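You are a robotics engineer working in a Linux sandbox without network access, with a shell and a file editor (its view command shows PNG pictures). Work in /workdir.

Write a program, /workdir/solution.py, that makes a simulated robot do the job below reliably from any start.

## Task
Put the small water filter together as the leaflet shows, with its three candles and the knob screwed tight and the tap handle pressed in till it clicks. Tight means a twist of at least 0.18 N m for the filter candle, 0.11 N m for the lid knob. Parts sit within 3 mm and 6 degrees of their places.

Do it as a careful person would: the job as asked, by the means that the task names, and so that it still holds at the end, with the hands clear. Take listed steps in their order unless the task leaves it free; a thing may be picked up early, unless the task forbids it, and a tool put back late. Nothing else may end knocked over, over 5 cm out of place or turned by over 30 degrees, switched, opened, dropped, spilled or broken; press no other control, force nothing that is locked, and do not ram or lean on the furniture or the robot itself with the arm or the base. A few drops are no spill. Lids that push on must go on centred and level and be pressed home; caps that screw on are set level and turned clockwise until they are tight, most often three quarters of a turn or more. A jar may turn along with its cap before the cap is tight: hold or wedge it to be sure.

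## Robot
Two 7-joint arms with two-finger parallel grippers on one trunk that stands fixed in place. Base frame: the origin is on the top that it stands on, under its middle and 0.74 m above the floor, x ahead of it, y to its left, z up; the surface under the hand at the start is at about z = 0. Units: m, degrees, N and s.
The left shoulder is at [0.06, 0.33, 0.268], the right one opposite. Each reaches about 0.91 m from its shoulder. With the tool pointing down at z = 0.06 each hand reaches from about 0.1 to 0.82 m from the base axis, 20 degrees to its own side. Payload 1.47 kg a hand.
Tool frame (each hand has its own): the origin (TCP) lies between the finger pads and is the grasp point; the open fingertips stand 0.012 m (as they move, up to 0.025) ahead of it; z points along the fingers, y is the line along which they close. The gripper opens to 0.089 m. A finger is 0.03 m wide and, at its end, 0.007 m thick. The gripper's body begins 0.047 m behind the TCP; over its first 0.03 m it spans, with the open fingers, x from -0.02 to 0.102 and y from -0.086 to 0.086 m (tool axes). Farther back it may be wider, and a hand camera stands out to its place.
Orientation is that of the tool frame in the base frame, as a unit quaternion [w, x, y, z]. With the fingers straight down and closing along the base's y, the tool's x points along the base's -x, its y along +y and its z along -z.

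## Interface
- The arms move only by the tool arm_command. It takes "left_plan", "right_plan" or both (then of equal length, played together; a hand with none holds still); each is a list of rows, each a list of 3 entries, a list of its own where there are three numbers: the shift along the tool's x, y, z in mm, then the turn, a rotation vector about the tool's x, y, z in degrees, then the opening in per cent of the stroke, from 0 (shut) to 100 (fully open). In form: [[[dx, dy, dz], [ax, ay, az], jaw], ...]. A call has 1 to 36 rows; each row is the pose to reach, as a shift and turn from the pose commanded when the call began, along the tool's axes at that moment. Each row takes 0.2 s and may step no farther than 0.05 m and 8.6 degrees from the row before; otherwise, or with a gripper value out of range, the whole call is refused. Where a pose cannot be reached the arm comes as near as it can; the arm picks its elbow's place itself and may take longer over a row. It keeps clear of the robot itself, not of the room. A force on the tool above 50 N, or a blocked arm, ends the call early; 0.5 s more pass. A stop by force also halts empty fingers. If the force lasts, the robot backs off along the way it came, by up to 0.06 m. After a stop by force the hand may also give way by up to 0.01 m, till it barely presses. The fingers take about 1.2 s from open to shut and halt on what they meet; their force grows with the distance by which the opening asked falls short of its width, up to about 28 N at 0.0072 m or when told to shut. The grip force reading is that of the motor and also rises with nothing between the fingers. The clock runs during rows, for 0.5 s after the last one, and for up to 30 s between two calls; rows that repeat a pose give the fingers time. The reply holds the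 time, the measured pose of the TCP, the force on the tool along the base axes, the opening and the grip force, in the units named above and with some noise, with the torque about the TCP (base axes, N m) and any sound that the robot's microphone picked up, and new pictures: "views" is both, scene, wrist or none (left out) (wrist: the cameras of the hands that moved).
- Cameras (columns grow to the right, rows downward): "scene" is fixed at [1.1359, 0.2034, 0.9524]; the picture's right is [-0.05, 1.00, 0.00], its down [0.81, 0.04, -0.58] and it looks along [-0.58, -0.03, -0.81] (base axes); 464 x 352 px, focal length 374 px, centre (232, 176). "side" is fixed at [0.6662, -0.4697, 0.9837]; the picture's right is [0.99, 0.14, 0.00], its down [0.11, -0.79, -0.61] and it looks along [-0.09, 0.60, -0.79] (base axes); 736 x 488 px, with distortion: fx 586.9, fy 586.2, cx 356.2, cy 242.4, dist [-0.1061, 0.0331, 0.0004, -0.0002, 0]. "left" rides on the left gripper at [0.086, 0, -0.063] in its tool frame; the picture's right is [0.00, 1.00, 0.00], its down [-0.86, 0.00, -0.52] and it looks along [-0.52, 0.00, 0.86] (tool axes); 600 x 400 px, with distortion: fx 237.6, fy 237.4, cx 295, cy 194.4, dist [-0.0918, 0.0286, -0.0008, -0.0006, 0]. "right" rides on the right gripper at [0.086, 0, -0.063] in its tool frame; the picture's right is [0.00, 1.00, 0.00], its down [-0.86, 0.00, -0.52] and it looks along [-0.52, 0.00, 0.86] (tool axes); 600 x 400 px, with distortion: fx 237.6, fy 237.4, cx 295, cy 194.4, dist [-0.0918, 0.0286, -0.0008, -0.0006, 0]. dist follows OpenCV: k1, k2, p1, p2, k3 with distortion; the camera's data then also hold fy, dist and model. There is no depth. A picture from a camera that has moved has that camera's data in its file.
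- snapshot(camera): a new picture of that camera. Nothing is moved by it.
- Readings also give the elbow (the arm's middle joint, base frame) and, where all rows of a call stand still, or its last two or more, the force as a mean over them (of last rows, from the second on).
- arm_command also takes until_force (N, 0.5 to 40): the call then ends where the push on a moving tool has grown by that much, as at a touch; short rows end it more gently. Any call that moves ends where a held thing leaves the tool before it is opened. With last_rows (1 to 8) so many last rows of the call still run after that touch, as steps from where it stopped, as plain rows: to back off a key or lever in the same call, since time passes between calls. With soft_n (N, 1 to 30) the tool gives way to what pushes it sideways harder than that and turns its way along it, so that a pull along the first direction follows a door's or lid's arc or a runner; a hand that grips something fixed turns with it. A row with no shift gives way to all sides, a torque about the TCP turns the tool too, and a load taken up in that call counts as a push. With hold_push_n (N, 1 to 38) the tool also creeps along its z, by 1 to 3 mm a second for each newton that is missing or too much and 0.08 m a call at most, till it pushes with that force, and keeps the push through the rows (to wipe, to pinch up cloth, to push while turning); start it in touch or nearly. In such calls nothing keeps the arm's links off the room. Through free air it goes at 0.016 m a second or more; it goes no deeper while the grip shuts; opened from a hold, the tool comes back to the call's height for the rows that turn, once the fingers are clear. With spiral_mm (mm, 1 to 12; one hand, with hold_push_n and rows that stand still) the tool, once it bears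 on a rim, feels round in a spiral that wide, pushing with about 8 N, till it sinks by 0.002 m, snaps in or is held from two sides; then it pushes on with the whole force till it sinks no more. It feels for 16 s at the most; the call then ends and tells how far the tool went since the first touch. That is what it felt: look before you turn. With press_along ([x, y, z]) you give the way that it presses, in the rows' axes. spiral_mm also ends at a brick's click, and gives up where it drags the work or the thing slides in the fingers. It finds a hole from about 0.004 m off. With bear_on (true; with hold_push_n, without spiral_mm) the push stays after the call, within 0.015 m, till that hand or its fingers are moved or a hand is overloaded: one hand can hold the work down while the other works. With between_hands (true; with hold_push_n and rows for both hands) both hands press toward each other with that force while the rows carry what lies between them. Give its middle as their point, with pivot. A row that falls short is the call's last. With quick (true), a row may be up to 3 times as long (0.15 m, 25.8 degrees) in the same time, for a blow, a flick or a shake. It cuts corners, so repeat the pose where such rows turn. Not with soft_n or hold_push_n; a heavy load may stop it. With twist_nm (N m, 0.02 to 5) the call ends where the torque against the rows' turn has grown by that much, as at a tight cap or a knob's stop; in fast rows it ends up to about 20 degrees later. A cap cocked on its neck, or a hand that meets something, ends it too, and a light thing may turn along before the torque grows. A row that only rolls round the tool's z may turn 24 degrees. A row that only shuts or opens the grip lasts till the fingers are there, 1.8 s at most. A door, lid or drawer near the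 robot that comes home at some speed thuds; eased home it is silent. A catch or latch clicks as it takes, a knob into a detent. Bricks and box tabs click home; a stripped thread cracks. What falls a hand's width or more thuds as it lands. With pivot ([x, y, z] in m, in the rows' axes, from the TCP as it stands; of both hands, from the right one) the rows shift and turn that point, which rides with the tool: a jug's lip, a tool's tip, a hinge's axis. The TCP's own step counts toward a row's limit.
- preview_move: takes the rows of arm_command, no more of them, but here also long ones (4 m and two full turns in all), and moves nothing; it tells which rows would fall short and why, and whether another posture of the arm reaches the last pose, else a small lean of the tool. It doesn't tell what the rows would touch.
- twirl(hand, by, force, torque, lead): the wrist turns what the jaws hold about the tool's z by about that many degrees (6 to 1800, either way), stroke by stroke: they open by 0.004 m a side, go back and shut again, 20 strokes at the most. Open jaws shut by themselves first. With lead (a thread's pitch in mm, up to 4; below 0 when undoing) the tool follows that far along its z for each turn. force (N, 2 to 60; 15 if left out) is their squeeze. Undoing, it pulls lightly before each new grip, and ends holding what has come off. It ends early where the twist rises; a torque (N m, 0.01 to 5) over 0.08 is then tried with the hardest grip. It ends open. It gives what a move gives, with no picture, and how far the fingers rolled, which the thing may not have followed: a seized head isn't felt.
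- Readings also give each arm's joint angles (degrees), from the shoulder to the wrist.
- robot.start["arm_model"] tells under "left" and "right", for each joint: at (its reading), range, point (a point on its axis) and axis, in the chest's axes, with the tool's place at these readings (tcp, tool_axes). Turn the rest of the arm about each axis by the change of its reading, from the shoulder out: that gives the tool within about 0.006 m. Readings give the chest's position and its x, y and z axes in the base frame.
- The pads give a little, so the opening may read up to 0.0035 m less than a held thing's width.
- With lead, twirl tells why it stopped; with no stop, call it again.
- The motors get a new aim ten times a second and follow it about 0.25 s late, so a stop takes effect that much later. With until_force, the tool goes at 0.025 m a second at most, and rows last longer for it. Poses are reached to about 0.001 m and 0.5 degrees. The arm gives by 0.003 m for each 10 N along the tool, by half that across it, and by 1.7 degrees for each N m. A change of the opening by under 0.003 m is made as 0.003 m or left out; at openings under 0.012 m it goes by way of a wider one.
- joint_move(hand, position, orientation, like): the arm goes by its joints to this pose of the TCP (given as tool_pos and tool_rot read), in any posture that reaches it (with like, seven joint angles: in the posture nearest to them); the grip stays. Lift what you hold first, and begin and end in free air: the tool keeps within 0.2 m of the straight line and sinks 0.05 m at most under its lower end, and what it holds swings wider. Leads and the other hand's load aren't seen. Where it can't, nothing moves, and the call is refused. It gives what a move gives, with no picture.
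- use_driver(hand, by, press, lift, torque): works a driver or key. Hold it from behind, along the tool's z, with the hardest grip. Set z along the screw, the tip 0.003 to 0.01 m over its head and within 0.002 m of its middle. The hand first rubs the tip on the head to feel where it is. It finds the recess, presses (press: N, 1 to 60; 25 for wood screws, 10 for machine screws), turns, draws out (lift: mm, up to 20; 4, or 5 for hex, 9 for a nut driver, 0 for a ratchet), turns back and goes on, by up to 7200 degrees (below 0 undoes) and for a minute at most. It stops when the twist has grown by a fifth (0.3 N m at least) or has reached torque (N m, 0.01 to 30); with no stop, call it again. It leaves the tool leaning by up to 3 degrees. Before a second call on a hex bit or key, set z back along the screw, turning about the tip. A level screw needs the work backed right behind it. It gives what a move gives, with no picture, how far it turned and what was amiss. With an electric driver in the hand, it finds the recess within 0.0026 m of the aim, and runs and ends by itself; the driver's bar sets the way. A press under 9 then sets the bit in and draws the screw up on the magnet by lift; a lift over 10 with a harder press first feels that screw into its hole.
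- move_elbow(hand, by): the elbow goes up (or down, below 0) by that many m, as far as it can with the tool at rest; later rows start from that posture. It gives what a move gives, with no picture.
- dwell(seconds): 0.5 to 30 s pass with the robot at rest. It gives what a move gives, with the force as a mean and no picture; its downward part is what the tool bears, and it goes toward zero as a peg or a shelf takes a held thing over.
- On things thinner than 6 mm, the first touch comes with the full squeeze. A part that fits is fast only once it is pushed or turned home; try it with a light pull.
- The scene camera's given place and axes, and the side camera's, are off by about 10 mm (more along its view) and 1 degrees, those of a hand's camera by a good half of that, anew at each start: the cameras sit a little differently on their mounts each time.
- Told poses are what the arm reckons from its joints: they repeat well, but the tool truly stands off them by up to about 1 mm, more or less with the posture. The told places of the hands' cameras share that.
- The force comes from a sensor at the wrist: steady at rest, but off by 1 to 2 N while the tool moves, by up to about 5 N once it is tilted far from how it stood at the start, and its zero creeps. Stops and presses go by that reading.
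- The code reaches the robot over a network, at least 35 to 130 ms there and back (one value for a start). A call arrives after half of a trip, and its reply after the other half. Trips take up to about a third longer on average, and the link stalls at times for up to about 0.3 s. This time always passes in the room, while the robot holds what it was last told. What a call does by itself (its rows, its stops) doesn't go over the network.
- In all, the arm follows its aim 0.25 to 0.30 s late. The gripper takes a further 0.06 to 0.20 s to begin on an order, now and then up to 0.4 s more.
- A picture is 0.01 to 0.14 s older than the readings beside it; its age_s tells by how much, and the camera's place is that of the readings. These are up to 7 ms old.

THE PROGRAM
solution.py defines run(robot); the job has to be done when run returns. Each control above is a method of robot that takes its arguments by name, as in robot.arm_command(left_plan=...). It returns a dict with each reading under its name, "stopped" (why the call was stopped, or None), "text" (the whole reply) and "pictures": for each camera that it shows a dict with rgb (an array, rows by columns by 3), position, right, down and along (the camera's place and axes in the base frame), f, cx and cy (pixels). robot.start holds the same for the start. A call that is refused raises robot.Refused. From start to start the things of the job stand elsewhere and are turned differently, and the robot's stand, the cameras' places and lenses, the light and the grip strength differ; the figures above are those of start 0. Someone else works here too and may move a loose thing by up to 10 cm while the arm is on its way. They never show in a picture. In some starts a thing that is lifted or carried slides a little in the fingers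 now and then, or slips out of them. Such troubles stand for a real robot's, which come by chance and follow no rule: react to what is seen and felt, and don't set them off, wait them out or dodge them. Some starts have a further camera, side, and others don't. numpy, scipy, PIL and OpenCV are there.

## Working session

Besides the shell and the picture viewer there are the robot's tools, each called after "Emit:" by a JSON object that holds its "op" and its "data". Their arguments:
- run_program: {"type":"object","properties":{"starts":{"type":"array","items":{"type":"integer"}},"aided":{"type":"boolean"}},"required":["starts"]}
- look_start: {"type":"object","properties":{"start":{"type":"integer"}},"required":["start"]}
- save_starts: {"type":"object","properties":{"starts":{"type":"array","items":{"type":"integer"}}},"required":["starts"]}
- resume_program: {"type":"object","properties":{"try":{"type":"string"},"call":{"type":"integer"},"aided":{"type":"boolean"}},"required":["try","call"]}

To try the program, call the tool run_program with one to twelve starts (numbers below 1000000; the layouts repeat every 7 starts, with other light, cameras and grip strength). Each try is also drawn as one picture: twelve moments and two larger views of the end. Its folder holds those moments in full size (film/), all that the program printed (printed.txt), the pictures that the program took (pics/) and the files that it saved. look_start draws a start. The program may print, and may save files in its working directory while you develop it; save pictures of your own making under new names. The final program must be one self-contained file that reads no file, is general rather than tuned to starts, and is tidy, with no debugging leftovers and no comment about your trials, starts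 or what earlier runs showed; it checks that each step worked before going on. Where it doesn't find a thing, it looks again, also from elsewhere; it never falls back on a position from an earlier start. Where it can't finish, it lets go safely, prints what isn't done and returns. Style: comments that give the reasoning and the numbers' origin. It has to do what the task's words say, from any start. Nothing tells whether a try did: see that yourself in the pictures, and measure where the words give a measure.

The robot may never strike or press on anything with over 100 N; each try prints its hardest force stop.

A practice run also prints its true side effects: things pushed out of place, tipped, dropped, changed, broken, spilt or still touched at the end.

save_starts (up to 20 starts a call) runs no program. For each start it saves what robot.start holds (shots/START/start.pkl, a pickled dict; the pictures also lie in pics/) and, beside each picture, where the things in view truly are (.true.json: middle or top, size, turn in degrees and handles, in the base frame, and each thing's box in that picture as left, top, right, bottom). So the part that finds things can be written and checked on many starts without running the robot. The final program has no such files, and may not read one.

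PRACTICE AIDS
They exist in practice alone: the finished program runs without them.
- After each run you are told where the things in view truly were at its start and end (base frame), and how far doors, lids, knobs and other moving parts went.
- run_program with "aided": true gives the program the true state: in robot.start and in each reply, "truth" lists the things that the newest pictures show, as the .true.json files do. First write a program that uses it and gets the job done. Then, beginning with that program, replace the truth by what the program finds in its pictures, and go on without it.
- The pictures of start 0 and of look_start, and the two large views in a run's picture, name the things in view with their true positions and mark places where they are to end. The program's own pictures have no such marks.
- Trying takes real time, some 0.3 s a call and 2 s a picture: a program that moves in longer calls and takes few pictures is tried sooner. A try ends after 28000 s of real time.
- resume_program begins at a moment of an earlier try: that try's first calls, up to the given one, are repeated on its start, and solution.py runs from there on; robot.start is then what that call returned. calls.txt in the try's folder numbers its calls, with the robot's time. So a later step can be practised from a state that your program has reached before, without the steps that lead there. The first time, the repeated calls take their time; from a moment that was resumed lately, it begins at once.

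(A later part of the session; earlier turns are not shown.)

```bash
cd /workdir; cat src/b_vision.py src/c_parts.py
```

```text
# ---------------------------------------------------------------------------------------------
# Pictures of the left hand camera
# ---------------------------------------------------------------------------------------------

CAMERA_AT = (0.086, 0.063)      # ahead of the TCP along the tool's x, and above it
FINGER_ROW = 225                # below this picture row the fingers may be in view


class Eye:
    """What has to be learnt about the camera: its true mounting, and the table's colour in it."""

    def __init__(self, picture, arm):
        # The pictures' told places lie some 2 mm off those that the told tool poses imply. It is the
        # tool that has to meet the things, so the camera is placed from the tool's pose.
        self.place = arm.rot.T @ (picture["position"] - arm.pos)
        self.axes = Rotation.from_matrix(arm.rot.T @ np.stack([picture[k] for k in ("right", "down", "along")], 1)).as_matrix()
        self.mount = np.zeros(6)    # shift along the camera's own axes, and turn about them in radians
        self.table = np.ones(3)

    def learn_table(self, pictures):
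        """The table is the one large surface that is greener than it is red."""
        pixels = np.concatenate([cv2.blur(p["rgb"], (5, 5))[:FINGER_ROW:4, ::4].reshape(-1, 3) for p in pictures])
        pixels = pixels[pixels[:, 1] > 40].astype(float)
        redness = np.log((pixels[:, 0] + 3) / (pixels[:, 1] + 3))
        split = np.percentile(redness, [15, 85]).mean()
        self.table = np.median(pixels[redness < split], axis=0)


def ramp(value, low, high):
    return np.clip((value - low) / (high - low), 0, 1)


class View:
    """One picture, with layers that tell its colours apart, measured against the table's colour."""

    def __init__(self, picture, eye, gap=0.0):
        """gap: the width of the strip between the fingers that is to be used too."""
        self.picture, self.eye, self.gap = picture, eye, gap
        self.tool_pos, self.tool_rot = picture["tool"]
        rgb = cv2.GaussianBlur(picture["rgb"].astype(np.float32), (0, 0), 0.8)
        r, g, b = np.moveaxis((rgb + 3) / (eye.table + 3).astype(np.float32), -1, 0)
        red, blue, light = np.log(r / g), np.log(b / g), np.log(g)
        # Against the table, grey things have a log red of 0.2 and black ones a log light of -1.5;
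        # seals have a red of 1.2; hard blue plastic has a blue of 0.55, the clear chamber one of 0.08.
        black = ramp(light, -0.9, -1.2) * ramp(red, 0.7, 0.5) * ramp(blue, 0.35, 0.25)
        tint = ramp(blue - red, 0.05, 0.11) * ramp(blue, 0.35, 0.25)
        grey = ramp(red, 0.06, 0.12) * ramp(red, 0.7, 0.5) * ramp(blue, 0.35, 0.25)
        self.layers = {
            "table": ramp(red, 0.12, 0.06) * ramp(blue - red, 0.11, 0.05) * (1 - black),
            "grey": np.maximum(grey, black), "pale": grey * (1 - black), "black": black, "tint": tint,
            "dull": np.maximum(grey, ramp(light, -0.45, -0.75)), "red": ramp(red, 0.5, 0.8), "blue": ramp(blue, 0.25, 0.4),
            "spot": grey * ramp(light - cv2.blur(light, (25, 25)), 0.1, 0.25),
            # Edges are traced in layers that mix linearly, so that blur doesn't move them.
            # "warm" and "cold" vanish on the table whatever the shadows on it.
            "warm": (r - g) * 4, "cold": (b - r) * 3, "light": g, "dark": -g}

    @property
    def pos(self):
        return self.tool_pos + self.tool_rot @ (self.eye.place + self.eye.axes @ self.eye.mount[:3])

    @property
    def rot(self):
        return self.tool_rot @ self.eye.axes @ Rotation.from_rotvec(self.eye.mount[3:]).as_matrix()

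    def project(self, points):
        p = self.picture
        q = (points - self.pos) @ self.rot
        depth = np.maximum(q[..., 2], 1e-3)
        x, y = np.clip(q[..., 0] / depth, -2, 2), np.clip(q[..., 1] / depth, -2, 2)
        k1, k2, p1, p2, k3 = p.get("dist", np.zeros(5))
        s = x * x + y * y
        gain = 1 + s * (k1 + s * (k2 + s * k3))
        return np.stack([p["cx"] + p["f"] * (x * gain + 2 * p1 * x * y + p2 * (s + 2 * x * x)),
                         p["cy"] + p.get("fy", p["f"]) * (y * gain + p1 * (s + 2 * y * y) + 2 * p2 * x * y)], -1)

    def shows(self, pixels):
        u, v = pixels[..., 0], pixels[..., 1]
        rows, columns = self.picture["rgb"].shape[:2]
        clear = v < FINGER_ROW
        if self.gap:
            tips = self.project(self.tool_pos + np.array([(0, side * self.gap / 2, 0.025) for side in (-1, 1)]) @ self.tool_rot.T)
            clear = clear | (u > tips[0, 0]) & (u < tips[1, 0])
        return clear & (u > 2) & (u < columns - 3) & (v > 2) & (v < rows - 3)

    def sample(self, layer, pixels):
        return ndimage.map_coordinates(self.layers[layer], [pixels[..., 1], pixels[..., 0]], order=1, mode="nearest")


# ---------------------------------------------------------------------------------------------
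# Finding things roughly: all pictures are laid on level planes, where a thing's colours
# coincide only at its true place and height.
# ---------------------------------------------------------------------------------------------

CELL = 3 * MM
GRID = np.stack(np.meshgrid(np.arange(0.0, 0.95, CELL), np.arange(-0.45, 0.72, CELL), indexing="ij"), -1)


class Survey:
    def __init__(self, views):
        self.views, self.planes = views, {}

    def plane(self, layer, z):
        """The layer's weighted sum over all views on the plane at height z, and the weights."""
        if z not in self.planes:
            self.planes[z] = []
            for view in self.views:
                points = np.dstack([GRID, np.full(GRID.shape[:2], z)])
                pixels = view.project(points).astype(np.float32)
                rays = points - view.pos
                steep = -rays[..., 2] / np.linalg.norm(rays, axis=-1)
                # Slanting looks count for little: in them tall things hide their neighbours.
                self.planes[z].append((pixels, (view.shows(pixels) * ramp(steep, 0.45, 1) ** 2).astype(np.float32)))
        total = sum(weight * cv2.remap(view.layers[layer], pixels, None, cv2.INTER_LINEAR)
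                    for view, (pixels, weight) in zip(self.views, self.planes[z]))
        return total, sum(weight for _, weight in self.planes[z])

    def share(self, layer, inner, outer, z):
        """For every cell: how much of the ring around it, at height z, is of that colour."""
        steps = np.arange(-math.ceil(outer / CELL), math.ceil(outer / CELL) + 1) * CELL
        radius = np.hypot(*np.meshgrid(steps, steps))
        ring = ((radius >= inner) & (radius <= outer)).astype(np.float32)
        total, weight = (cv2.filter2D(m, -1, ring / ring.sum(), borderType=cv2.BORDER_CONSTANT)
                         for m in self.plane(layer, z))
        return total / (weight + 0.02)

    def score(self, marks, foot=0.0):
        """marks: (colour, inner radius, outer radius, height, share), lengths in mm.

        The share is what to expect of that colour; one below 0 is what rules the place out."""
        return np.prod([np.clip(self.share(layer, inner * MM, outer * MM, foot + z * MM) / share + (share < 0), 0, 1)
                        for layer, inner, outer, z, share in marks], axis=0)


def cells_within(xy, radius):
    return np.linalg.norm(GRID - xy, axis=-1) < radius


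def peak(score):
    """The best cell's score, and the middle of the cells around it that are nearly as good."""
    best = np.unravel_index(np.argmax(score), score.shape)
    weight = np.clip(score - 0.85 * score[best], 0, None) * cells_within(GRID[best], 0.012) + 1e-12
    return float(score[best]), (GRID * weight[..., None]).sum((0, 1)) / weight.sum()


# ---------------------------------------------------------------------------------------------
# Measuring things finely: known edges are traced in the pictures and the pose is fitted to them.
# A pose is x, y, z (of the thing's foot), its yaw, and its tilts about x and y.
# ---------------------------------------------------------------------------------------------

X, Y, Z, YAW, TILT_X, TILT_Y = range(6)


class Edge:
    """Points of an edge with level outward normals. The layer is higher inside than outside.

    Where the wall below the edge faces the camera, the outline is that wall's foot, `wall` lower."""

    def __init__(self, points, normals, layer, wall=0.0):
        self.points, self.normals, self.layer, self.wall = np.array(points), np.array(normals), layer, wall


def circle(radius, z, layer, wall=0.0, centre=(0, 0), hole=False, arc=(0, 360)):
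    """Lengths in mm. A hole's layer is higher outside its edge."""
    angles = np.radians(np.linspace(*arc, max(12, round(radius * (arc[1] - arc[0]) / 360 * 0.8)), endpoint=False))
    normals = np.stack([np.cos(angles), np.sin(angles), 0 * angles], 1)
    return Edge((point(centre, z) + radius * normals) * MM, -normals if hole else normals, layer,
                wall and wall * MM)


def polygon(corners, z, layer, wall=0.0, along=(0.25, 0.42, 0.58, 0.75)):
    corners = np.array(corners, float)
    sides = list(zip(corners, np.roll(corners, -1, axis=0)))
    return Edge([point(a + (b - a) * t, z) * MM for a, b in sides for t in along],
                [point(unit(bearing(b - a) - 90), 0) for a, b in sides for _ in along], layer, wall and wall * MM)


def pose_axes(pose):
    return turn([1, 0, 0], pose[TILT_X]) @ turn([0, 1, 0], pose[TILT_Y]) @ turn(UP, pose[YAW])


def place(view, edge, pose):
    """The points of an edge that this view can see: in the thing's frame, in the room, and their normals."""
    axes = pose_axes(pose)
    points, normals = edge.points.copy(), edge.normals @ axes.T
    facing = ((view.pos - pose[:3] - points @ axes.T) * normals).sum(1) > 0
    if edge.wall is None:
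        points, normals = points[~facing], normals[~facing]
    else:
        points[facing, 2] -= edge.wall
    return points, pose[:3] + points @ axes.T, normals


def contrast(views, outline, pose, shifts=np.zeros((1, 3))):
    """For each shift of the pose: how much the layers fall off across the outline."""
    total = np.zeros(len(shifts))
    for view in views:
        for edge in outline:
            _, world, normals = place(view, edge, pose)
            for gap in (1.2 * MM, 2.5 * MM):
                inner, outer = (view.project(world + shifts[:, None] + side * normals) for side in (-gap, gap))
                drop = np.clip(view.sample(edge.layer, inner) - view.sample(edge.layer, outer), -0.6, 0.6)
                total += (drop * view.shows(inner) * view.shows(outer)).sum(1) / max(len(world), len(edge.points) / 3)
    return total


def trace(view, edge, pose, reach):
    """Where the edge truly runs in the picture, looking up to `reach` to either side of it.

    Returns the model's points, the pixels found for them, the metres along the normal that a
    step in the picture stands for, and how many points were in view."""
    points, world, normals = place(view, edge, pose)
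    tangents = np.cross(pose_axes(pose)[:, 2], normals)
    step, span = 0.2 * MM, 5
    offsets = np.arange(-round(reach / step) - span, round(reach / step) + span + 1) * step
    strip = (world[:, None, None] + offsets[:, None, None] * normals[:, None, None]
             + np.array([-1, 0, 1])[:, None] * MM * tangents[:, None, None])
    pixels = view.project(strip)
    seen = view.shows(pixels).all((1, 2))
    profile = view.sample(edge.layer, pixels).mean(2)
    drop = profile[:, :-2 * span] - profile[:, 2 * span:]
    offsets = offsets[span:-span]
    best = np.argmax(drop * np.exp(-0.4 * (offsets / reach) ** 2), axis=1)
    rows = np.arange(len(best))
    found = seen & (best > 0) & (best < len(offsets) - 1) & (drop[rows, best] > 0.06)
    # The middle of the slope's top part is steadier than its highest sample.
    top = np.clip(drop - 0.6 * drop[rows, best][:, None], 0, None) * (abs(offsets - offsets[best][:, None]) < 1.5 * MM)
    offset = (top * offsets).sum(1) / (top.sum(1) + 1e-9)
    at = view.project(world + offset[:, None] * normals)
    run = view.project(world + offset[:, None] * normals + MM * tangents) - at
    across = np.stack([run[:, 1], -run[:, 0]], 1)
    gauge = ((view.project(world + (offset[:, None] + MM) * normals) - at) * across).sum(1)
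    return points[found], at[found], across[found] * (MM / gauge[found])[:, None], int(seen.sum())


def fit(views, things, free, reaches=(6, 3, 2), eye=None):
    """Fit the `free` entries of the poses of things = [(edges, pose)], and the eye's mounting if given.

    Returns the poses and, for each, the least share of any edge's points that lie on the model."""
    poses = np.array([pose for _, pose in things], float)
    edges = [(k, edge) for k, (outline, _) in enumerate(things) for edge in outline]
    free, scale = list(free), np.array([MM, MM, MM, 1, 1, 1])
    for reach in reaches:
        traces = [(n, k, view, *trace(view, edge, poses[k], reach * MM))
                  for n, (k, edge) in enumerate(edges) for view in views]
        first, mount = poses.copy(), eye and eye.mount.copy()

        def misses(x):
            # Blur and bevels make an edge seem a little wider or narrower all round: x[n] allows for it.
            shifts = x[len(edges):len(edges) + len(things) * len(free)].reshape(len(things), -1)
            poses[:, free] = first[:, free] + shifts * scale[free]
            if eye:
                eye.mount = mount + x[-6:] * np.repeat([MM, 0.005], 3)
            frames = [pose_axes(pose).T for pose in poses]
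            return [((view.project(poses[k, :3] + points @ frames[k]) - at) * gauge).sum(1) / MM + x[n]
                    for n, k, view, points, at, gauge, _ in traces]

        count = len(edges) + len(things) * len(free) + (6 if eye else 0)
        pull = np.where(np.arange(count) < len(edges), 2.0, 0.01)
        x = least_squares(lambda x: np.concatenate(misses(x) + [pull * x]), np.zeros(count),
                          loss="cauchy", f_scale=reach / 8, max_nfev=30).x
        result = misses(x)
    hits, seen = np.zeros(len(edges)), np.zeros(len(edges))
    for (n, *_, in_view), miss in zip(traces, result):
        hits[n] += (abs(miss) < 0.7).sum() * (abs(x[n]) < 2.2)
        seen[n] += in_view
    shares = hits / np.maximum(seen, 6)
    return poses, [min(s for (k, _), s in zip(edges, shares) if k == thing) for thing in range(len(things))]


def measure(views, outline, pose, free=(X, Y), slack=0.0, period=None):
    """Fit one thing that may be `slack` off the given pose (twice that in height), and turned anyhow if a period is given."""
    pose = np.array(pose, float)
    steps = [np.arange(-far, far + MM, 2 * MM) if axis in free else [0] for axis, far in ((X, slack), (Y, slack), (Z, 2 * slack))]
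    shifts = np.array([(x, y, z) for x in steps[X] for y in steps[Y] for z in steps[Z]])
    yaws = np.arange(0, period, 4) if period else [pose[YAW]]
    table = np.array([contrast(views, outline, [*pose[:3], yaw, *pose[4:]], shifts) for yaw in yaws])
    row, column = np.unravel_index(np.argmax(table), table.shape)
    pose[:3], pose[YAW] = pose[:3] + shifts[column], yaws[row]
    poses, shares = fit(views, [(outline, pose)], free, (4, 2.5, 2))
    return poses[0], shares[0]


# ---------------------------------------------------------------------------------------------
# The parts. Their sizes, in mm, were measured in calibrated pictures.
# ---------------------------------------------------------------------------------------------

TAP_OUT = 117.5     # from the tank's axis to the tap's bore
STUD_OUT = 36       # from the plate's middle to each of its three studs
STUDS = [STUD_OUT * unit(angle) for angle in (0, 120, 240)]
HEXAGON = [14 * unit(angle) for angle in range(-30, 330, 60)]


class Grip:
    """tip: the fingertips' height above the part's foot. width: the part's there. opening: the
    fingers' on their way there. yaws: the tool's, counted from the part's."""

    def __init__(self, tip, width, opening, yaws=range(0, 360, 10)):
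        self.tip, self.width, self.opening, self.yaws = tip * MM, width * MM, opening * MM, yaws


class Kind:
    """radius, height: its bulk. marks: see Survey.score. outline: its edges. grips: the best first.
    period: the turn after which it looks the same, if its yaw matters. neck: above which height it is how slim."""

    def __init__(self, name, radius, height, marks, outline, grips=(), period=None, neck=None):
        self.name, self.radius, self.height = name, radius * MM, height * MM
        self.marks, self.outline, self.grips, self.period = marks, outline, grips, period
        self.posts = np.array([(radius, neck[0]), (neck[1], height)] if neck else [(radius, height)]) * MM


TANK = Kind("tank", 72, 135, [("grey", 0, 66, 135, 1), ("grey", 58, 68, 135, 1), ("table", 77, 86, 135, 0.8)],
            [circle(72, 135, "warm")])
CHAMBER = Kind("chamber", 67.5, 115, [("tint", 60, 66, 15, 0.75), ("tint", 60, 66, 100, 0.75), ("table", 72, 80, 100, 0.5)],
               [circle(67.5, 115, "cold", 115)], [Grip(95, 4.8, 24)])
STRAINER = Kind("strainer", 70, 24, [("grey", 0, 66, 24, 1), ("pale", 0, 45, 8, 0.9), ("table", 76, 85, 24, 0.9)],
                [circle(70, 24, "warm", None)], [Grip(8, 14, 32)])
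GASKET = Kind("gasket", 67, 9, [("black", 61, 66, 8, 0.8), ("black", 0, 50, 8, -1)],
              [circle(67, 9, "dark", None), circle(59.5, 9, "dark", 9, hole=True)], [Grip(3, 8.8, 22)])
PLATE = Kind("plate", 72, 34, [("pale", 0, 66, 24, 1), ("spot", 31, 41, 24, 0.15), ("table", 77, 86, 24, 0.9)],
             [circle(72, 30, "warm")] + [circle(6, 30, "light", None, stud) for stud in STUDS],
             [Grip(17.5, 14, 30, range(0, 360, 60))], 120)      # the fingers pass between the studs
LID = Kind("lid", 72, 44, [("pale", 0, 69, 8, 1), ("spot", 25, 60, 8, -0.15), ("table", 77, 86, 8, 0.9)],
           [circle(72, 12, "warm", 3)], [Grip(21.5, 17.5, 36)], neck=(17, 9))
CARTRIDGE = Kind("cartridge", 32, 97, [("grey", 0, 29, 35, 1), ("pale", 0, 5, 86, 1), ("table", 40, 48, 24, 0.8)],
                 [circle(32, 35, "warm", None)], [Grip(70, 14, 36)], neck=(35, 7))
CANDLE = Kind("candle", 20, 86, [("blue", 0, 10, 86, 1), ("pale", 0, 12, 35, 0.5), ("table", 27, 34, 86, 0.5)],
              [circle(20, 72, "warm", None), polygon(HEXAGON, 86, "cold", None)], [Grip(48, 38.4, 54)], 60, (72, 14))
SEAL = Kind("seal", 15, 8, [("red", 7, 13, 8, 1), ("table", 21, 27, 0, 0.8)],
            [circle(15, 8, "warm", 8)], [Grip(1.7, 28.5, 44)])
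KNOB = Kind("knob", 17, 22, [("black", 0, 13, 15, 1), ("table", 24, 30, 15, 0.7)],
            [circle(16.7, 22, "dark", 22)], [Grip(6.5, 33.5, 48)])
HANDLE = Kind("handle", 19, 36, [("blue", 0, 6, 24, 1), ("table", 23, 29, 24, 0.8)],
              [polygon([(19, -5), (19, 5), (-19, 5), (-19, -5)], 36, "cold", 16, (0.08, 0.14, 0.2, 0.8, 0.86, 0.92))],
              [Grip(25, 38, 47, (90, 270)), Grip(25, 10, 20, (0, 180))], 180)

TAP = circle(11.3, 62, "dark", None, (TAP_OUT, 0), arc=(-130, 140))
STUD = circle(6, 0, "light", None)
STEM = circle(7, 97, "light", None)
HANDLE_IN_TAP = polygon([(TAP_OUT + 5, -19), (TAP_OUT + 5, 19), (TAP_OUT - 5, 19), (TAP_OUT - 5, -19)], 82, "cold", 16,
                        (0.08, 0.14, 0.2, 0.8, 0.86, 0.92))


class Part:
    def __init__(self, kind, pose):
        self.kind, self.pose = kind, np.array(pose, float)

    @property
    def xy(self):
        return self.pose[:2].copy()

    @property
    def top(self):
        return self.pose[Z] + self.kind.height

    @property
    def posts(self):
        return [(*self.xy, radius, self.pose[Z] + top) for radius, top in self.kind.posts]


def identify(survey, kind, others, foot=0.0, allowed=True):
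    """The likeliest place for such a part, off the other parts, where its edges are found too."""
    score = survey.score(kind.marks, foot) * allowed
    for other in others:
        score[cells_within(other.xy, other.kind.radius + 0.7 * kind.radius)] = 0
    best, found = 0.58, None
    for _ in range(4):
        value, xy = peak(score)
        if value <= best:
            break
        score[cells_within(xy, max(0.02, kind.radius / 2))] = 0
        top = point(xy, foot + kind.height)
        views = sorted((view for view in survey.views if view.shows(view.project(top))),
                       key=lambda view: norm(view.pos[:2] - xy))[:3]
        pose, share = measure(views, kind.outline, [*xy, foot, 0, 0, 0], (X, Y, YAW), 6 * MM, kind.period)
        if value * (0.6 + 0.4 * share) > best:
            best, found = value * (0.6 + 0.4 * share), Part(kind, pose if share > 0.6 else [*xy, *pose[2:]])
    return found


def tap_direction(survey, xy):
    """The tap is the one black thing that stands out from the tank's wall, 40 to 60 mm up."""
    angles = np.arange(0, 360, 2)
    black = 0
    for out, z in ((92, 0.04), (TAP_OUT, 0.05)):
        cells = (xy + out * MM * np.array([unit(angle) for angle in angles]) - GRID[0, 0]) / CELL
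        black = black + ndimage.map_coordinates(survey.share("black", 0, 0.007, z), cells.T, order=1)
    return angles[np.argmax(ndimage.gaussian_filter1d(black, 1, mode="wrap"))]


LEAFLET = (0.42, 0.193, 0.265)      # its width, and how far its top edge lies behind and above its foot


def find_leaflet(survey):
    """The middle of the leaflet's foot and the way it leans: paper on its slope, table all round its foot."""
    width, depth, height = LEAFLET
    table = survey.share("table", 0, 0.012, 0)
    marks = [(table, a * width, -0.02) for a in (-0.45, -0.25, 0, 0.25, 0.45)]
    marks += [(table, a * (width / 2 + 0.025), 0.0) for a in (-1, 1)]
    for z in (0.024, 0.086):
        paper = survey.share("pale", 0, 0.012, z)
        marks += [(paper, a * width, z * depth / height) for a in (-0.46, -0.25, 0, 0.25, 0.46)]
    best = (0, None, None)
    for lean in range(0, 360, 3):
        score = sum(ndimage.shift(layer, np.round(-(unit(lean - 90) * along + unit(lean) * back) / CELL), order=0)
                    for layer, along, back in marks) / len(marks)
        best = max(best, (*peak(score), lean), key=lambda entry: entry[0])
    return best
```

```bash
cd /workdir; cat src/c2_fallen.py; cat dev/harness.py dev/drop2.py
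```

```text
# ---------------------------------------------------------------------------------------------
# Parts that have fallen over. They may lie anyhow, so their whole silhouettes are matched.
# ---------------------------------------------------------------------------------------------

def drum(radius, low, high, layer):
    return np.array([point(radius * unit(angle), z) for angle in range(0, 360, 30) for z in (low, high)]) * MM, layer


def tube(inner, outer, height, layer):
    return [(np.array([point(radius * unit(angle + step), z) for radius in (inner, outer) for step in (0, 30)
                       for z in (0, height)]) * MM, layer) for angle in range(0, 360, 30)]


class Shape:
    """pieces: convex solids and their colours. middle: the height of its bulk. rests: the tilts at
    which it can lie still. marks: as in Survey.score, but true however it lies.

    holds: where the pads' middle goes (across and along its axis), its width there and the opening.
    slant: a tilt from which it surely drops back onto its foot."""

    def __init__(self, pieces, middle, rests, marks, holds, slant):
        self.middle, self.rests, self.marks, self.slant = middle * MM, rests, marks, slant
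        self.pieces = [(points - self.middle * UP, layer) for points, layer in pieces]
        self.points = np.vstack([points for points, _ in self.pieces])
        self.holds = [(np.array([0, y, z - middle]) * MM, Grip(0, width, opening)) for y, z, width, opening in holds]

    def height(self, axes):
        """Of its middle, when it touches the table."""
        return -(self.points @ axes[2]).min()


BAR = np.array([(x, y, z) for x in (-5, 5) for y in (-19, 19) for z in (20, 36)]) * MM, "blue"
SHAPES = {
    CHAMBER: Shape(tube(64, 67.5, 115, "tint"), 57.5, (90,), [("tint", 0, 66, 67, 0.6), ("table", 90, 105, 67, 0.5)],
                   [(-64.5, 110, 7, 28), (64.5, 110, 7, 28)], 4),
    GASKET: Shape(tube(60, 68, 9, "black"), 4.5, (8, 15), [("black", 55, 71, 20, 0.4), ("black", 0, 45, 20, -1)],
                  [(-63, 15, 8.8, 22), (63, 15, 8.8, 22)], 4),
    PLATE: Shape([drum(68, 0, 9, "grey"), drum(73, 9, 30, "grey")], 17, (10,), PLATE.marks, [(0, 30, 14, 24)], 4),
    LID: Shape([drum(57, 0, 9, "grey"), drum(73, 9, 12, "grey")], 9, (10,), LID.marks, [(0, 33, 17.5, 32)], 4),
    STRAINER: Shape([drum(63, 0, 20, "grey"), drum(71, 20, 24, "grey")], 12, (10,), STRAINER.marks, [(0, 20, 14, 30)], 4),
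    CARTRIDGE: Shape([drum(32, 0, 35, "grey"), drum(7, 35, 97, "grey")], 17.5, (90, 112),
                     [("grey", 0, 18, 32, 1), ("table", 45, 60, 32, 0.6)], [(0, 75, 14, 28)], 10),
    CANDLE: Shape([drum(20, 0, 14, "blue"), drum(20, 14, 72, "pale"), drum(13, 72, 86, "blue")], 43, (90,),
                  [("pale", 0, 14, 25, 1), ("blue", 30, 42, 25, 0.2)], [(0, 55, 39, 50), (0, 35, 39, 50), (0, 92, 26, 36)], 4),
    SEAL: Shape([drum(15, 0, 8, "red")], 4, (90,), [("red", 0, 12, 12, 0.6)], [(0, 4, 27, 40)], 35),
    KNOB: Shape([drum(8.5, 0, 7, "dull"), drum(17, 7, 20, "dull"), drum(15, 20, 22, "dull")], 14, (39, 84, 180),
                [("black", 0, 14, 15, 0.7), ("table", 24, 30, 15, 0.6)], [(0, 15, 33, 45)], 10),
    HANDLE: Shape([drum(5.5, 0, 16, "blue"), drum(10.5, 16, 20, "blue"), BAR], 24, (110, 180),
                  [("blue", 0, 9, 12, 1), ("table", 26, 32, 12, 0.6)], [(0, 28, 38, 48)], 5)}
LEVELS = (0.0, 0.012, 0.024)    # the table, the lid or the plate's floor, and the strainer's rim


class Lying:
    """A part whose axis may be tilted toward a heading."""

    def __init__(self, kind, middle, heading, tilt):
        self.kind, self.shape, self.middle = kind, SHAPES[kind], np.array(middle, float)
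        self.heading, self.tilt = heading + 180 * (wrap(tilt) < 0), abs(wrap(tilt))
        self.xy, self.axes = self.middle[:2], turn(UP, self.heading) @ turn([0, 1, 0], self.tilt)
        self.foot = self.middle - self.shape.middle * self.axes[:, 2]

    @property
    def top(self):
        return self.middle[2] + self.shape.height(-self.axes)

    @property
    def posts(self):
        inset = min(self.kind.radius, self.kind.height / 2)
        return [(*(self.foot + along * self.axes[:, 2])[:2], self.kind.radius, self.top)
                for along in np.linspace(inset, self.kind.height - inset, 4)]

    def readings(self):
        """The ways to think of it: either end may be its top, and on its foot or its head it has no heading."""
        if self.kind in (CHAMBER, SEAL) and self.tilt > 60:
            return [self, Lying(self.kind, self.middle, self.heading + 180, 180 - self.tilt)]
        if not 15 < self.tilt < 165 and self.kind.radius < 0.06 or self.tilt == 0:
            step = {HANDLE: 180, PLATE: 60}.get(self.kind, 20)
            return [Lying(self.kind, self.middle, self.heading + side, 180 * (self.tilt > 90)) for side in range(0, 360, step)]
        return [self]


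RING = 10       # pixels round a silhouette that should not have its colour
INSET = 0.8     # pixels by which a painted silhouette comes out wider than the patch in a picture


def likeness(views, part):
    """How well the part's silhouettes and the patches of its colours cover each other, from 0 to 1."""
    pieces = [(part.middle + points @ part.axes.T, layer) for points, layer in part.shape.pieces]
    layers = sorted({layer for _, layer in pieces})
    scores = []
    for view in views:
        pieces.sort(key=lambda piece: -norm(piece[0].mean(0) - view.pos))
        pixels = view.project(np.vstack([points for points, _ in pieces]))
        low = np.clip(pixels.min(0) - RING, 0, None).astype(int)
        high = np.minimum(pixels.max(0) + RING, (view.picture["rgb"].shape[1], FINGER_ROW)).astype(int)
        if (high - low).min() < RING + 4:
            return 0.0
        window = np.s_[low[1]:high[1], low[0]:high[0]]
        paint, first = np.zeros((high - low)[::-1], np.uint8), 0
        for points, layer in pieces:
            corners = pixels[first:first + len(points)] - low
            spokes = corners - corners.mean(0)
            corners -= INSET * spokes / (np.linalg.norm(spokes, axis=1, keepdims=True) + 1e-9)
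            hull = cv2.convexHull(np.round(corners * 16).astype(np.int32))
            cv2.fillConvexPoly(paint, hull, 1 + layers.index(layer), cv2.LINE_8, 4)
            first += len(points)
        around = cv2.dilate(paint, np.ones((2 * RING + 1,) * 2, np.uint8)) * (paint == 0)
        hit, spill = (np.array([view.layers[layer][window][area == 1 + n].sum() for n, layer in enumerate(layers)])
                      for area in (paint, around))
        size = np.bincount(paint.ravel(), minlength=1 + len(layers))[1:]
        scores.append(np.sqrt(hit / (size + spill + 1)).mean() ** 2)       # each of its colours has to be there
    return float(np.mean(scores))


def climb(score, start, steps, tries):
    simplex = start + np.vstack([np.zeros(len(steps)), np.diag(steps)])
    best = minimize(lambda x: -score(x), start, method="Nelder-Mead", options=dict(initial_simplex=simplex, maxfev=tries))
    return -best.fun, best.x


def find_lie(views, kind, xy):
    """How a part near xy stands or lies: the likeness, and the part."""
    shape, found = SHAPES[kind], []
    for tilt, level in [(0, level) for level in LEVELS] + [(tilt, 0) for tilt in shape.rests]:
        z = level + shape.height(turn([0, 1, 0], tilt))

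        def resting(x):
            return likeness(views, Lying(kind, point(x, z), x[2], tilt))

        def leaning(x):     # on a neighbour it may lie a little otherwise
            return likeness(views, Lying(kind, x[:3], *x[3:])) - 0.001 * abs(x[4] - tilt) - 2 * abs(x[2] - z) - level

        seeds = [[*xy, heading] for heading in range(0, 360 if tilt else 180, 45)]
        _, (x, y, heading) = max((climb(resting, np.array(seed), (5 * MM, 5 * MM, 20), 40) for seed in seeds), key=lambda best: best[0])
        found.append(climb(leaning, np.array([x, y, z, heading, tilt]), (2 * MM, 2 * MM, 4 * MM, 8, 6), 150))
    value, pose = max(found, key=lambda best: best[0])
    LOG("lie", kind.name, [(round(float(p[4])), round(float(v), 2)) for v, p in found], pose[:3] * 1000, pose[3:])
    return value, Lying(kind, pose[:3], *pose[3:])


def find_stray(survey, kind, allowed):
    """The likeliest place for a part that has been moved or has fallen, if it is in sight."""
    score, best, found = np.maximum(survey.score(SHAPES[kind].marks), survey.score(kind.marks)) * allowed, 0.35, None
    for _ in range(5):
        value, xy = peak(score)
        if value < 0.8 * best:
            break
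        score[cells_within(xy, max(0.025, kind.radius))] = 0
        views = sorted((view for view in survey.views if view.shows(view.project(point(xy, SHAPES[kind].middle)))),
                       key=lambda view: norm(view.pos[:2] - xy))[:4]
        LOG("stray", kind.name, round(value, 2), xy * 1000, len(views))
        if len(views) > 1:
            like, part = find_lie(views, kind, xy)
            like *= 0.7 + 0.3 * value
            if like > best and allowed[cells_within(part.xy, CELL)].any():
                best, found = like, part
    return found


# ---- development harness (not part of the final program) ----
import pickle, os, glob, traceback, time as _time
np.set_printoptions(precision=1, suppress=True, linewidth=220)
_G = dict(n=0, step='', job=None, log=None, label='', t=0)
def _f(x):
    if isinstance(x, np.ndarray) and x.shape == (6,): return str(np.r_[x[:3] * 1000, x[3:]])
    if isinstance(x, np.ndarray) and x.size and abs(x).max() < 1: return np.array2string(x, precision=2)
    if isinstance(x, float): return '%.4g' % x
    if isinstance(x, str): return x.replace('the force on the tool changed by as much as was asked', 'UF').split('; the commanded')[0][:150]
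    return str(x)
def LOG(*a):
    _G['log'].write('#%d t%.0f ' % (_G['n'], _G['t']) + ' '.join(_f(x) for x in a) + '\n'); _G['log'].flush()
_print = print
def print(*a): LOG('PRINT', *a); _print('#%d' % _G['n'], *[_f(x) for x in a])
def SNAP(label):
    _G['label'] = label; job = _G['job']; job.view()
def MARK(job, number, name):
    _G['step'] = '%02d' % number; LOG('=====', number, name)
    P = lambda p: (p.kind.name, p.pose.copy() if isinstance(p, Part) else (p.middle, p.heading, p.tilt))
    pickle.dump(dict(n=_G['n'], number=number, eye=dict(vars(job.eye)), leaflet=job.leaflet, tabletop=np.packbits(job.tabletop), loose=[P(p) for p in job.loose], built=[P(p) for p in job.built], jaw=(job.arm.jaw, job.helper.jaw)), open('state%02d.pk' % number, 'wb'))
def RESUME(job):
    _G['job'] = job
    if not FROM: return 0
    s = pickle.load(open('/workdir/runs/%s/state%02d.pk' % FROM, 'rb')); K = {k.name: k for k in LOOSE + [TANK]}
    vars(job.eye).update(s['eye']); job.leaflet = s['leaflet']; job.tabletop = np.unpackbits(s['tabletop'])[:job.tabletop.size].reshape(job.tabletop.shape) > 0; _G['n'] = s['n']
    job.rounds = 1; job.loose = [Part(K[n], p) if len(p) == 6 else Lying(K[n], *p) for n, p in s['loose']]; job.built = [Part(K[n], p) for n, p in s['built']]; job.tank = job.built[0]
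    job.arm.call('dwell', seconds=.5); job.arm.jaw, job.helper.jaw = s['jaw']
    for a in (job.arm, job.helper): a.goal = (a.pos, a.rot)
    return FROM[1]
class _Proxy:
    def __init__(s, r): s._r = r; s.start = r.start; s.Refused = r.Refused; s.last = {}
    def __getattr__(s, name):
        def call(**kw):
            try: o = getattr(s._r, name)(**kw)
            except s._r.Refused as e: LOG('REFUSED', name, str(e)); raise
            _G['n'] += 1; _G['t'] = o.get('time_s', _G['t']); job = _G['job']
            if name == 'snapshot':
                f = '%04d_%s%s' % (_G['n'], _G['step'], _G['label'])
                held = job.held and (job.held.kind.name, job.held_foot, job.held_axes)
                pickle.dump(dict(pic=dict(o['pictures'][kw['camera']], tool=(job.arm.pos, job.arm.rot)), truth=o.get('truth'), state=dict(s.last), eye=dict(vars(job.eye)), held=held), open(f + '.pkl', 'wb'))
                if _G['label'] and held and o.get('truth'):
                    T = [t for t in o['truth'] if t['name'].endswith({'candle': 'filter candle', 'lid': 'filter lid'}.get(held[0], held[0]))]
                    want = job.arm.pos + job.arm.rot @ (held[1] + held[2] @ (UP * job.held.kind.height / 2))
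                    if T:
                        t = min(T, key=lambda t: norm(t['centre'] - want)); LOG('   TRUTH', _G['label'], held[0], 'off', (t['centre'] - want) * 1000, 'tool', job.arm.rot.T @ (t['centre'] - want) * 1000, 'tilt', t['tilt'], 'yaw', t['yaw'])
                _G['label'] = ''
            else:
                s.last.update({k: v for k, v in o.items() if k not in ('pictures', 'text', 'truth')})
                h = 'right' if 'right_plan' in kw or kw.get('hand') == 'right' else 'left'
                _G['calls'].write('#%d t%.1f %s %s %s %s o%.1f g%s F%s M%s j7 %s %s %s\n' % (_G['n'], _G['t'], name, h[0], {k: v for k, v in kw.items() if k in ('until_force', 'hold_push_n', 'twist_nm', 'spiral_mm')} or '', np.array(o[h + '_tool_pos']) * 1000, o[h + '_opening'] * 1000, o[h + '_grasp_force'], o[h + '_force'], o[h + '_moment'], o[h + '_joint angles'][6], _f(o['stopped'] or ''), o.get('heard') or '')); _G['calls'].flush()
                if o.get('heard'): LOG('heard', o['heard'])
            return o
        return call
_run = run
def run(robot):
    _G['log'] = open('log.txt', 'w'); _G['calls'] = open('moves.txt', 'w'); t = _time.time()
    try: _run(_Proxy(robot))
    except Exception: LOG(traceback.format_exc().replace('\n', '\n ')[-1500:].encode()); _print('EXC', traceback.format_exc()[-500:])
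    _print('end at', _G['n'], _G['t'], 'real', round(_time.time() - t))

def _drop(job, kind, rng, lean=None):
    arm = job.arm
    parts = [p for p in job.loose if p.kind is kind and isinstance(p, Part)]
    if not parts: return
    part = parts[rng.integers(len(parts))]
    try:
        job.pick(part)
        d = unit(arm.outward(part.xy) + rng.uniform(0, 360))
        lean = rng.uniform(25, 45) if lean is None else lean
        pos = point(arm.pos, rng.uniform(.06, .10) + job.grip.tip + .03)
        if kind in (GASKET, PLATE): pos[:2] += rng.uniform(.04, .07) * unit(bearing(job.tank.xy - part.xy) + rng.choice([-90, 90]))
        if job.leaflet and (part.xy - job.leaflet[0]) @ unit(job.leaflet[1]) > -.12: pos[:2] -= .05 * unit(job.leaflet[1])
        rot = turn(point(d, 0), lean) @ arm.rot
        arm.move(job.within_reach(pos, arm.rot)); arm.move(arm.pos, rot)
        job.held = None; arm.grip(job.grip.opening + .015)
    except Trouble as e:
        LOG('drop trouble', kind.name, str(e)); job.held = None; arm.grip(.06)
        if part in job.loose: job.loose.remove(part)
    arm.call('dwell', seconds=2); arm.goal = (arm.pos, tool_axes(arm.yaw)); arm.move(arm.pos + .03 * UP); job.rise()
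def _tipped(job):
    o = job.robot.snapshot(camera='scene') if 0 else None
def _run(robot):
    job = Job(robot); first = RESUME(job)
    if first < 1: MARK(job, 0, 'start'); job.start()
    if first < 2:
        MARK(job, 1, 'drops')
        rng = np.random.default_rng(int(robot.start['left_tool_pos'][0] * 1e4) + SEED)
        for kind in DROPS: _drop(job, kind, rng, {CHAMBER: 45, GASKET: 3, PLATE: 3}.get(kind))
    if first < 3: MARK(job, 2, 'survey'); job.look_round()
    for number, kind in enumerate([HANDLE, CARTRIDGE, PLATE, SEAL, CANDLE, GASKET, CHAMBER, STRAINER, LID, KNOB], 3):
        if number < first: continue
        MARK(job, number, kind.name)
        for attempt in range(2):
            try:
                if attempt: job.recover()
                for part in [p for p in job.loose if p.kind is kind and isinstance(p, Lying)]:
                    job.make_ready(part); LOG('STOOD', kind.name)
                break
            except (Trouble, robot.Refused) as e: print(kind.name, e)
    job.free_hand()
```

```bash
cd /workdir; sed -n 1,290p src/d_bench.py
```

```text
# ---------------------------------------------------------------------------------------------
# The left arm among the things on the table: getting about, looking, picking up, putting down
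# ---------------------------------------------------------------------------------------------

# Hand places and yaws from which every spot of the table within reach is seen from several sides.
SURVEY = [(0.45, 0.30, 150), (0.58, 0.36, -150), (0.64, 0.40, -70), (0.66, 0.30, 20), (0.60, 0.05, -20),
          (0.55, 0.02, -110), (0.38, -0.10, -60), (0.33, 0.0, -170), (0.27, 0.02, 40), (0.40, 0.15, 100)]
SURVEY_Z = 0.33
ROBOT_POSTS = [(0, 0, 0.06, 1.0), (0.06, 0.33, 0.08, 0.35), (0.06, -0.33, 0.08, 0.35)]  # x, y, radius, top
LOOSE = [CHAMBER, GASKET, PLATE, LID, STRAINER, CARTRIDGE, *[CANDLE] * 3, *[SEAL] * 3, KNOB, HANDLE]


def hand_points(opening):
    """Points on the underside of the fingers, their links, the gripper's body and the camera."""
    tip, half = fingertip(opening) / MM, opening / 2 / MM
    rows = [(15, half, tip), (15, half + 7, tip), (15, half + 12.5, tip - 10), (7, half + 16, -18),
            (7, half + 33, -35), (7, half + 48, -50), (20, 50, -47), (20, 0, -47)]
    points = [(x * a, y * b, z) for x, y, z in rows for a in (-1, 0, 1) for b in (-1, 1)]
    points += [(x, y, z) for x, z in ((30, -47), (72, -55), (110, -60), (-56, -80)) for y in (-25, 0, 25)]
    return np.array(points) * MM


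def lowest(rot, opening):
    """The least height of the TCP over the table. The margin grows with the distance from the fingertips."""
    points = hand_points(opening)
    return (1.2 * MM + 0.03 * np.linalg.norm(points - fingertip(opening) * UP, axis=1) - points @ rot[2]).max()


class Grasp:
    """cost: in metres of room given up for it. then: the tool's axes for setting the part down more upright."""

    def __init__(self, lying, pos, rot, grip, cost, then=None):
        self.lying, self.pos, self.rot, self.grip, self.cost, self.then = lying, pos, rot, grip, cost, then


def righting_grasps(part):
    """Near the table the hand can lean only so far. So it takes a fallen part leaning over its top
    end, and sets it down leaning the other way. The other grasps only serve to move the part."""
    if isinstance(part, Part):
        part = Lying(part.kind, part.pose[:3] + SHAPES[part.kind].middle * UP, part.pose[YAW] - 90, 0)
    for lying in part.readings():
        shape, tilt = lying.shape, lying.tilt
        holds = [(hold, grip, (0, 180)) for hold, grip in shape.holds]
        if lying.kind.radius < 0.02 and tilt > 0:       # a small part can be moved end to end too
            span = shape.points @ lying.axes.T @ point(unit(lying.heading), 0)
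            holds.append((lying.axes.T @ point(unit(lying.heading) * (span.max() + span.min()) / 2, 0),
                          Grip(0, np.ptp(span) / MM - 2, np.ptp(span) / MM + 10), (90, 270)))
        for rank, (hold, grip, sides) in enumerate(holds):
            for side, lean in itertools.product(sides, (-30, -15, 0, 15, 30, 38, 45, 55, 66)):
                rot = tool_axes(lying.heading + side, lean if side == 180 else -lean)
                pos = lying.middle + lying.axes @ hold - (fingertip(grip.width) - 0.012) * rot[:, 2]
                lift = max(0.0, lowest(rot, grip.width) - pos[2])
                pos[2] += lift
                if lift * abs(rot[2]).max() > 0.0145 or lying.kind is CHAMBER and tilt - lean > 55:
                    continue    # off the pads, or the inner finger would not come in by the chamber's open end
                cost = 0.002 * rank + 0.1 * lift
                yield Grasp(lying, pos, rot, grip, cost + 0.012 + 1e-4 * abs(lean))
                # From its head a part is only tipped onto its side, and may drop farther.
                full = tilt - shape.rests[-2] if tilt > 150 else tilt
                for pitch in (full, 0.8 * full if tilt > 150 else full - shape.slant) if tilt and side % 180 == 0 else ():
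                    back = turn(lying.axes[:, 1], -pitch)
                    drop = lowest(back @ rot, grip.width) - shape.height(back @ lying.axes) - (back @ (pos - lying.middle))[2]
                    if drop < (0.003 if shape.slant < 8 and tilt < 150 else 0.012) and abs(pitch - lean) < 67 and pitch > 0:
                        yield Grasp(lying, pos, rot, grip, cost + 0.3 * max(drop, 0) + 1e-4 * (full - pitch)
                                    + 5e-7 * (lean ** 2 + (pitch - lean) ** 2), back @ rot)


class Bench:
    def __init__(self, robot):
        self.sounds = []
        readings = dict(robot.start, sounds=self.sounds)
        self.arm, self.helper = Arm(robot, "left", readings), Arm(robot, "right", readings)
        self.robot, self.eye = robot, Eye(robot.start["pictures"]["left"], self.arm)
        self.tank = self.leaflet = None
        self.loose, self.built, self.blocked, self.rounds = [], [], [], 0
        self.tabletop = np.zeros(GRID.shape[:2], bool)
        # The part in the fingers and its grip; its foot, its axes and its outermost points in the tool frame.
        self.held = self.grip = self.held_foot = self.held_axes = self.load = None

    # --- Getting about ---

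    def gaps(self, points, ignore=()):
        """The distance from each point to the nearest known thing. Things count as posts from the table up."""
        posts = ROBOT_POSTS + [post for part in self.loose + self.built if part not in ignore for post in part.posts]
        if self.tank and self.tank not in ignore:
            posts += [(*self.tap, 0.02, 0.082), (*(0.3 * self.tank.xy + 0.7 * self.tap), 0.012, 0.05)]
        posts = np.array(posts)
        gaps = np.maximum(np.linalg.norm(points[:, None, :2] - posts[:, :2], axis=-1) - posts[:, 2],
                          points[:, None, 2] - posts[:, 3]).min(1)
        if self.leaflet:
            (foot, lean), (width, depth, height) = self.leaflet, LEAFLET
            along, back = (points[:, :2] - foot) @ unit(lean - 90), (points[:, :2] - foot) @ unit(lean)
            above = (points[:, 2] * depth - back * height) / math.hypot(depth, height)
            gaps = np.minimum(gaps, np.max([abs(along) - width / 2, back - depth, above], axis=0))
        return gaps

    def clearance(self, pos, rot, opening, ignore=()):
        return self.gaps(pos + hand_points(opening) @ rot.T, ignore).min()

    def margin(self, pos, rot, opening, ignore=()):
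        """The room round a hand that may lean far, and so bring the wrist and the forearm low."""
        posture = self.arm.posture(pos, rot)
        roll, pitch, twist = posture.roll, posture.angles[5], posture.angles[4]
        if not posture.possible or abs(roll) > 145 or not 15 < pitch < 125 or abs(twist) > 75:
            return -1.0
        if abs(wrap(bearing(rot[:, 1]) + 90 - self.arm.outward(pos))) > 150:
            return -1.0
        links = np.minimum(self.gaps(posture.links), posture.links[:, 2]) - LINK_RADII
        return min(self.clearance(pos, rot, opening, ignore), posture.spare - 0.012, links.min())

    @property
    def tap(self):
        return self.tank.xy + TAP_OUT * MM * unit(self.tank.pose[YAW])

    def within_reach(self, pos, rot):
        """The same place, drawn in toward the shoulder as far as the arm's length asks."""
        pos = np.array(pos, float)
        while self.arm.posture(pos, rot).spare < 0.015:
            pos[:2] -= 0.005 * unit(self.arm.outward(pos))
        return pos

    def overhead(self, pos, rot):
        """The place above pos where the hand and its load clear everything."""
        hang = 0.025 if self.held is None else max(0.025, -(self.load @ rot[2]).min())
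        height = max([LEAFLET[2]] + [part.top for part in self.built]) + hang + 0.025
        return self.within_reach(point(pos, max(pos[2], height)), rot)

    def rise(self):
        """Straight up past the neighbours first, since higher up the arm may draw in or give up its lean."""
        arm = self.arm
        start, rot = arm.pos, arm.goal[1]
        top = self.overhead(start, erect(rot))
        if (norm(top[:2] - start[:2]) > 0.01 or leans(rot)) and start[2] < 0.12:
            arm.move(self.within_reach(start + 0.11 * UP, rot))
        if top[2] - arm.pos[2] > 0.005 or leans(rot):
            arm.move(top, erect(rot))

    def go(self, pos, rot, jaw=None):
        """A far lean is taken on only on the way down: so the posture stays the one foreseen."""
        arm = self.arm
        swing = abs(arm.posture(pos, rot).angles - arm.read("joint angles"))[4:].max()
        near = norm(pos[:2] - arm.pos[:2]) < 0.1 and swing < 45 and not (leans(rot) or leans(arm.rot) or self.held)
        if not (near and all(self.clearance(arm.pos + t * (pos - arm.pos), r, arm.opening) > 0.006
                             for t, r in ((0, arm.rot), (0.33, arm.rot), (0.67, rot), (1, rot)))):
            self.rise()
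            arm.travel(self.overhead(pos, erect(rot)), erect(rot), pos)
            if leans(rot) and pos[2] < 0.14:
                arm.move(self.within_reach(point(pos, 0.15), rot), rot, jaw)
        if norm(pos - arm.pos) > 3 * MM or jaw not in (None, arm.jaw):
            arm.move(pos, rot, jaw)

    # --- Looking ---

    def picture(self):
        self.arm.call("dwell", seconds=0.5)     # the picture is older than the readings: be at rest
        return dict(self.robot.snapshot(camera="left")["pictures"]["left"], tool=(self.arm.pos, self.arm.rot))

    def view(self):
        return View(self.picture(), self.eye)

    def lookout(self, target, radius, rot, opening, aside=0.0):
        """The TCP's place from which a round thing is seen almost from above, whole and clear of the fingers.

        The picture ends 12 degrees behind straight down, so the camera stands just inside the thing's edge."""
        aside += 0.015 * wrap(self.rounds - 1, 3)       # after trouble, look from a little elsewhere
        camera = target + point(rot[:2, 0] * max(0.012, radius - 0.017), 0.14 + 0.7 * radius) + aside * rot[:, 1]
        pos = self.within_reach(camera - rot @ (CAMERA_AT[0], 0, -CAMERA_AT[1]), rot)
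        while pos[2] < SURVEY_Z and self.clearance(pos, rot, opening) < 0.012:
            pos = self.within_reach(pos + 0.01 * UP, rot)
        return pos

    def look(self, target, radius, rot, jaw=None, aside=0.0):
        self.go(self.lookout(target, radius, rot, max(jaw or 0, self.arm.opening), aside), rot, jaw)
        return self.view()

    def look_twice(self, target, radius):
        """From two opposite sides, which gives heights and tilts and cancels the camera's own errors."""
        outward = self.arm.outward(target) + 35 * wrap(self.rounds - 1, 3)
        sides = sorted((-90, 90), key=lambda side: abs(side - self.arm.read("joint angles")[6]))
        return [self.look(target, radius, tool_axes(outward + side)) for side in sides]

    def survey_pictures(self):
        """Each round after the first looks from somewhat different places."""
        pictures, shift = [], 0.025 * (self.rounds > 0) * unit(137 * self.rounds)
        for x, y, yaw in SURVEY:
            rot = tool_axes(yaw + 400 * shift[0])
            self.go(self.overhead(point(shift + (x, y), SURVEY_Z), rot), rot)
            pictures.append(self.picture())
        self.rounds += 1
        return pictures

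    def calibrate(self, views, seals, reaches):
        """The camera's mounting is the one under which the seals stay put from view to view."""
        poses, shares = fit(views, [(SEAL.outline, pose) for pose in seals], (X, Y), reaches, self.eye)
        if np.median(shares) < 0.7:
            self.eye.mount = np.zeros(6)
            raise Trouble("the seals don't agree from view to view")
        return poses

    def get_bearings(self):
        """Calibrate the camera and find everything."""
        pictures = self.survey_pictures()
        self.eye.learn_table(pictures)
        views = [View(picture, self.eye) for picture in pictures]
        sightings = []
        for view in views:
            score, peaks = Survey([view]).score(SEAL.marks), []
            for _ in range(3):
                peaks.append(peak(score))
                score[cells_within(peaks[-1][1], 0.025)] = 0
            sightings.append(peaks)
        seals = [[*xy, 0, 0, 0, 0] for value, xy in max(sightings, key=lambda peaks: sum(v for v, _ in peaks))]
        seals = self.calibrate(views, seals, (14, 9, 5, 2.5, 2))

        self.tank, self.built, self.loose = None, [], []
        missing = self.find_things(Survey(views))
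        if missing:
            raise Trouble("not in sight: " + ", ".join(kind.name for kind in missing))

        # Near views, with the seals all over the picture, bring the error down to about 0.2 mm.
        middle = point(np.median(seals[:, :2], axis=0), 0.03)
        for side, radius, aside in ((150, 0.07, 0), (90, 0, 0.07), (30, 0.08, -0.07), (-30, 0, 0), (-90, 0.08, 0.07),
                                    (-150, 0.03, -0.07)):
            rot = tool_axes(self.arm.outward(middle) + side)
            views.append(self.look(middle + 0.7 * (0.08 - radius) * UP, radius, rot, aside=aside))
        self.calibrate(views, seals, (3, 2))

    def find_filter(self, survey):
        """Find the tank, or follow it if it has been moved with all that is on it."""
        if self.tank is None:
            self.tank = identify(survey, TANK, [])
            if self.tank is None:
                raise Trouble("the tank is not in sight")
            self.tank.pose[YAW], self.built = tap_direction(survey, self.tank.xy), [self.tank]
            return
        top = self.top
        found = identify(survey, top.kind, [], top.pose[Z], cells_within(top.xy, 0.15))
        if found and norm(found.xy - top.xy) > 0.006:
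            LOG("filter moved", (found.xy - top.xy) * 1000)
            old, turned = top.xy, wrap(tap_direction(survey, found.xy) - self.tank.pose[YAW])
            for part in self.built:
                part.pose[:2] = found.xy + turn(UP, turned)[:2, :2] @ (part.xy - old)
                part.pose[YAW] += turned

    @property
    def top(self):
        """The uppermost wide part of the filter."""
        return [part for part in self.built if part.kind.radius > 0.06 and part.kind is not GASKET][-1]

    def on_filter(self, part):
        return norm(part.xy - self.tank.xy) < TANK.radius

    def vacant(self, kind):
        """Where a stray part may be. Only coloured ones would show on the wide grey parts."""
        posts = ROBOT_POSTS + self.tank.posts + [(*(self.tank.xy + t * (self.tap - self.tank.xy)), 0.018, 0) for t in (0.7, 0.85, 1)]
        for other in self.loose:
            if other.kind.radius < 0.06 or other.kind is not GASKET and kind not in (SEAL, HANDLE, GASKET, CHAMBER):
                posts += other.posts
        return self.tabletop & ~np.any([cells_within((x, y), radius) for x, y, radius, _ in posts], axis=0)

    def find_things(self, survey):
        """Find the leaflet, the filter and the loose parts; return the kinds of those not in sight.

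        At first all stand upright. Later on, only those that are still in their places surely do."""
        value, *leaflet = find_leaflet(survey)
        self.leaflet = leaflet if value > 0.8 else self.leaflet
        first, before = self.tank is None, self.loose
        self.find_filter(survey)
        self.loose = [part for part in before if self.on_filter(part)]
        kinds, strays, missing = list(LOOSE), [], []
        for part in self.built[1:] + self.loose:
            kinds.remove(part.kind)
        for kind in kinds:
            others = self.built + [part for part in self.loose if {kind, part.kind} != {GASKET, STRAINER}]
            places = [part for part in before if part.kind is kind and isinstance(part, Part)]
            allowed = first or np.any([cells_within(part.xy, 0.006) for part in places], axis=0)
            part = identify(survey, kind, others, 0.0, allowed)
            if kind is GASKET:      # it is handed over lying on the strainer's rim
                part = identify(survey, kind, others, STRAINER.height, allowed) or part
            if part and (first or any(norm(part.xy - old.xy) < 0.006 for old in places)):
                self.loose.append(part)
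            else:
                strays.append(kind)
        self.tabletop |= ndimage.binary_closing(survey.share("table", 0, 0.01, 0) > 0.7, iterations=6)
        self.tabletop |= cells_within(self.tank.xy, 0.13)
        for part in self.loose:
            self.tabletop |= cells_within(part.xy, part.kind.radius + 0.02)
        for kind in strays:
```

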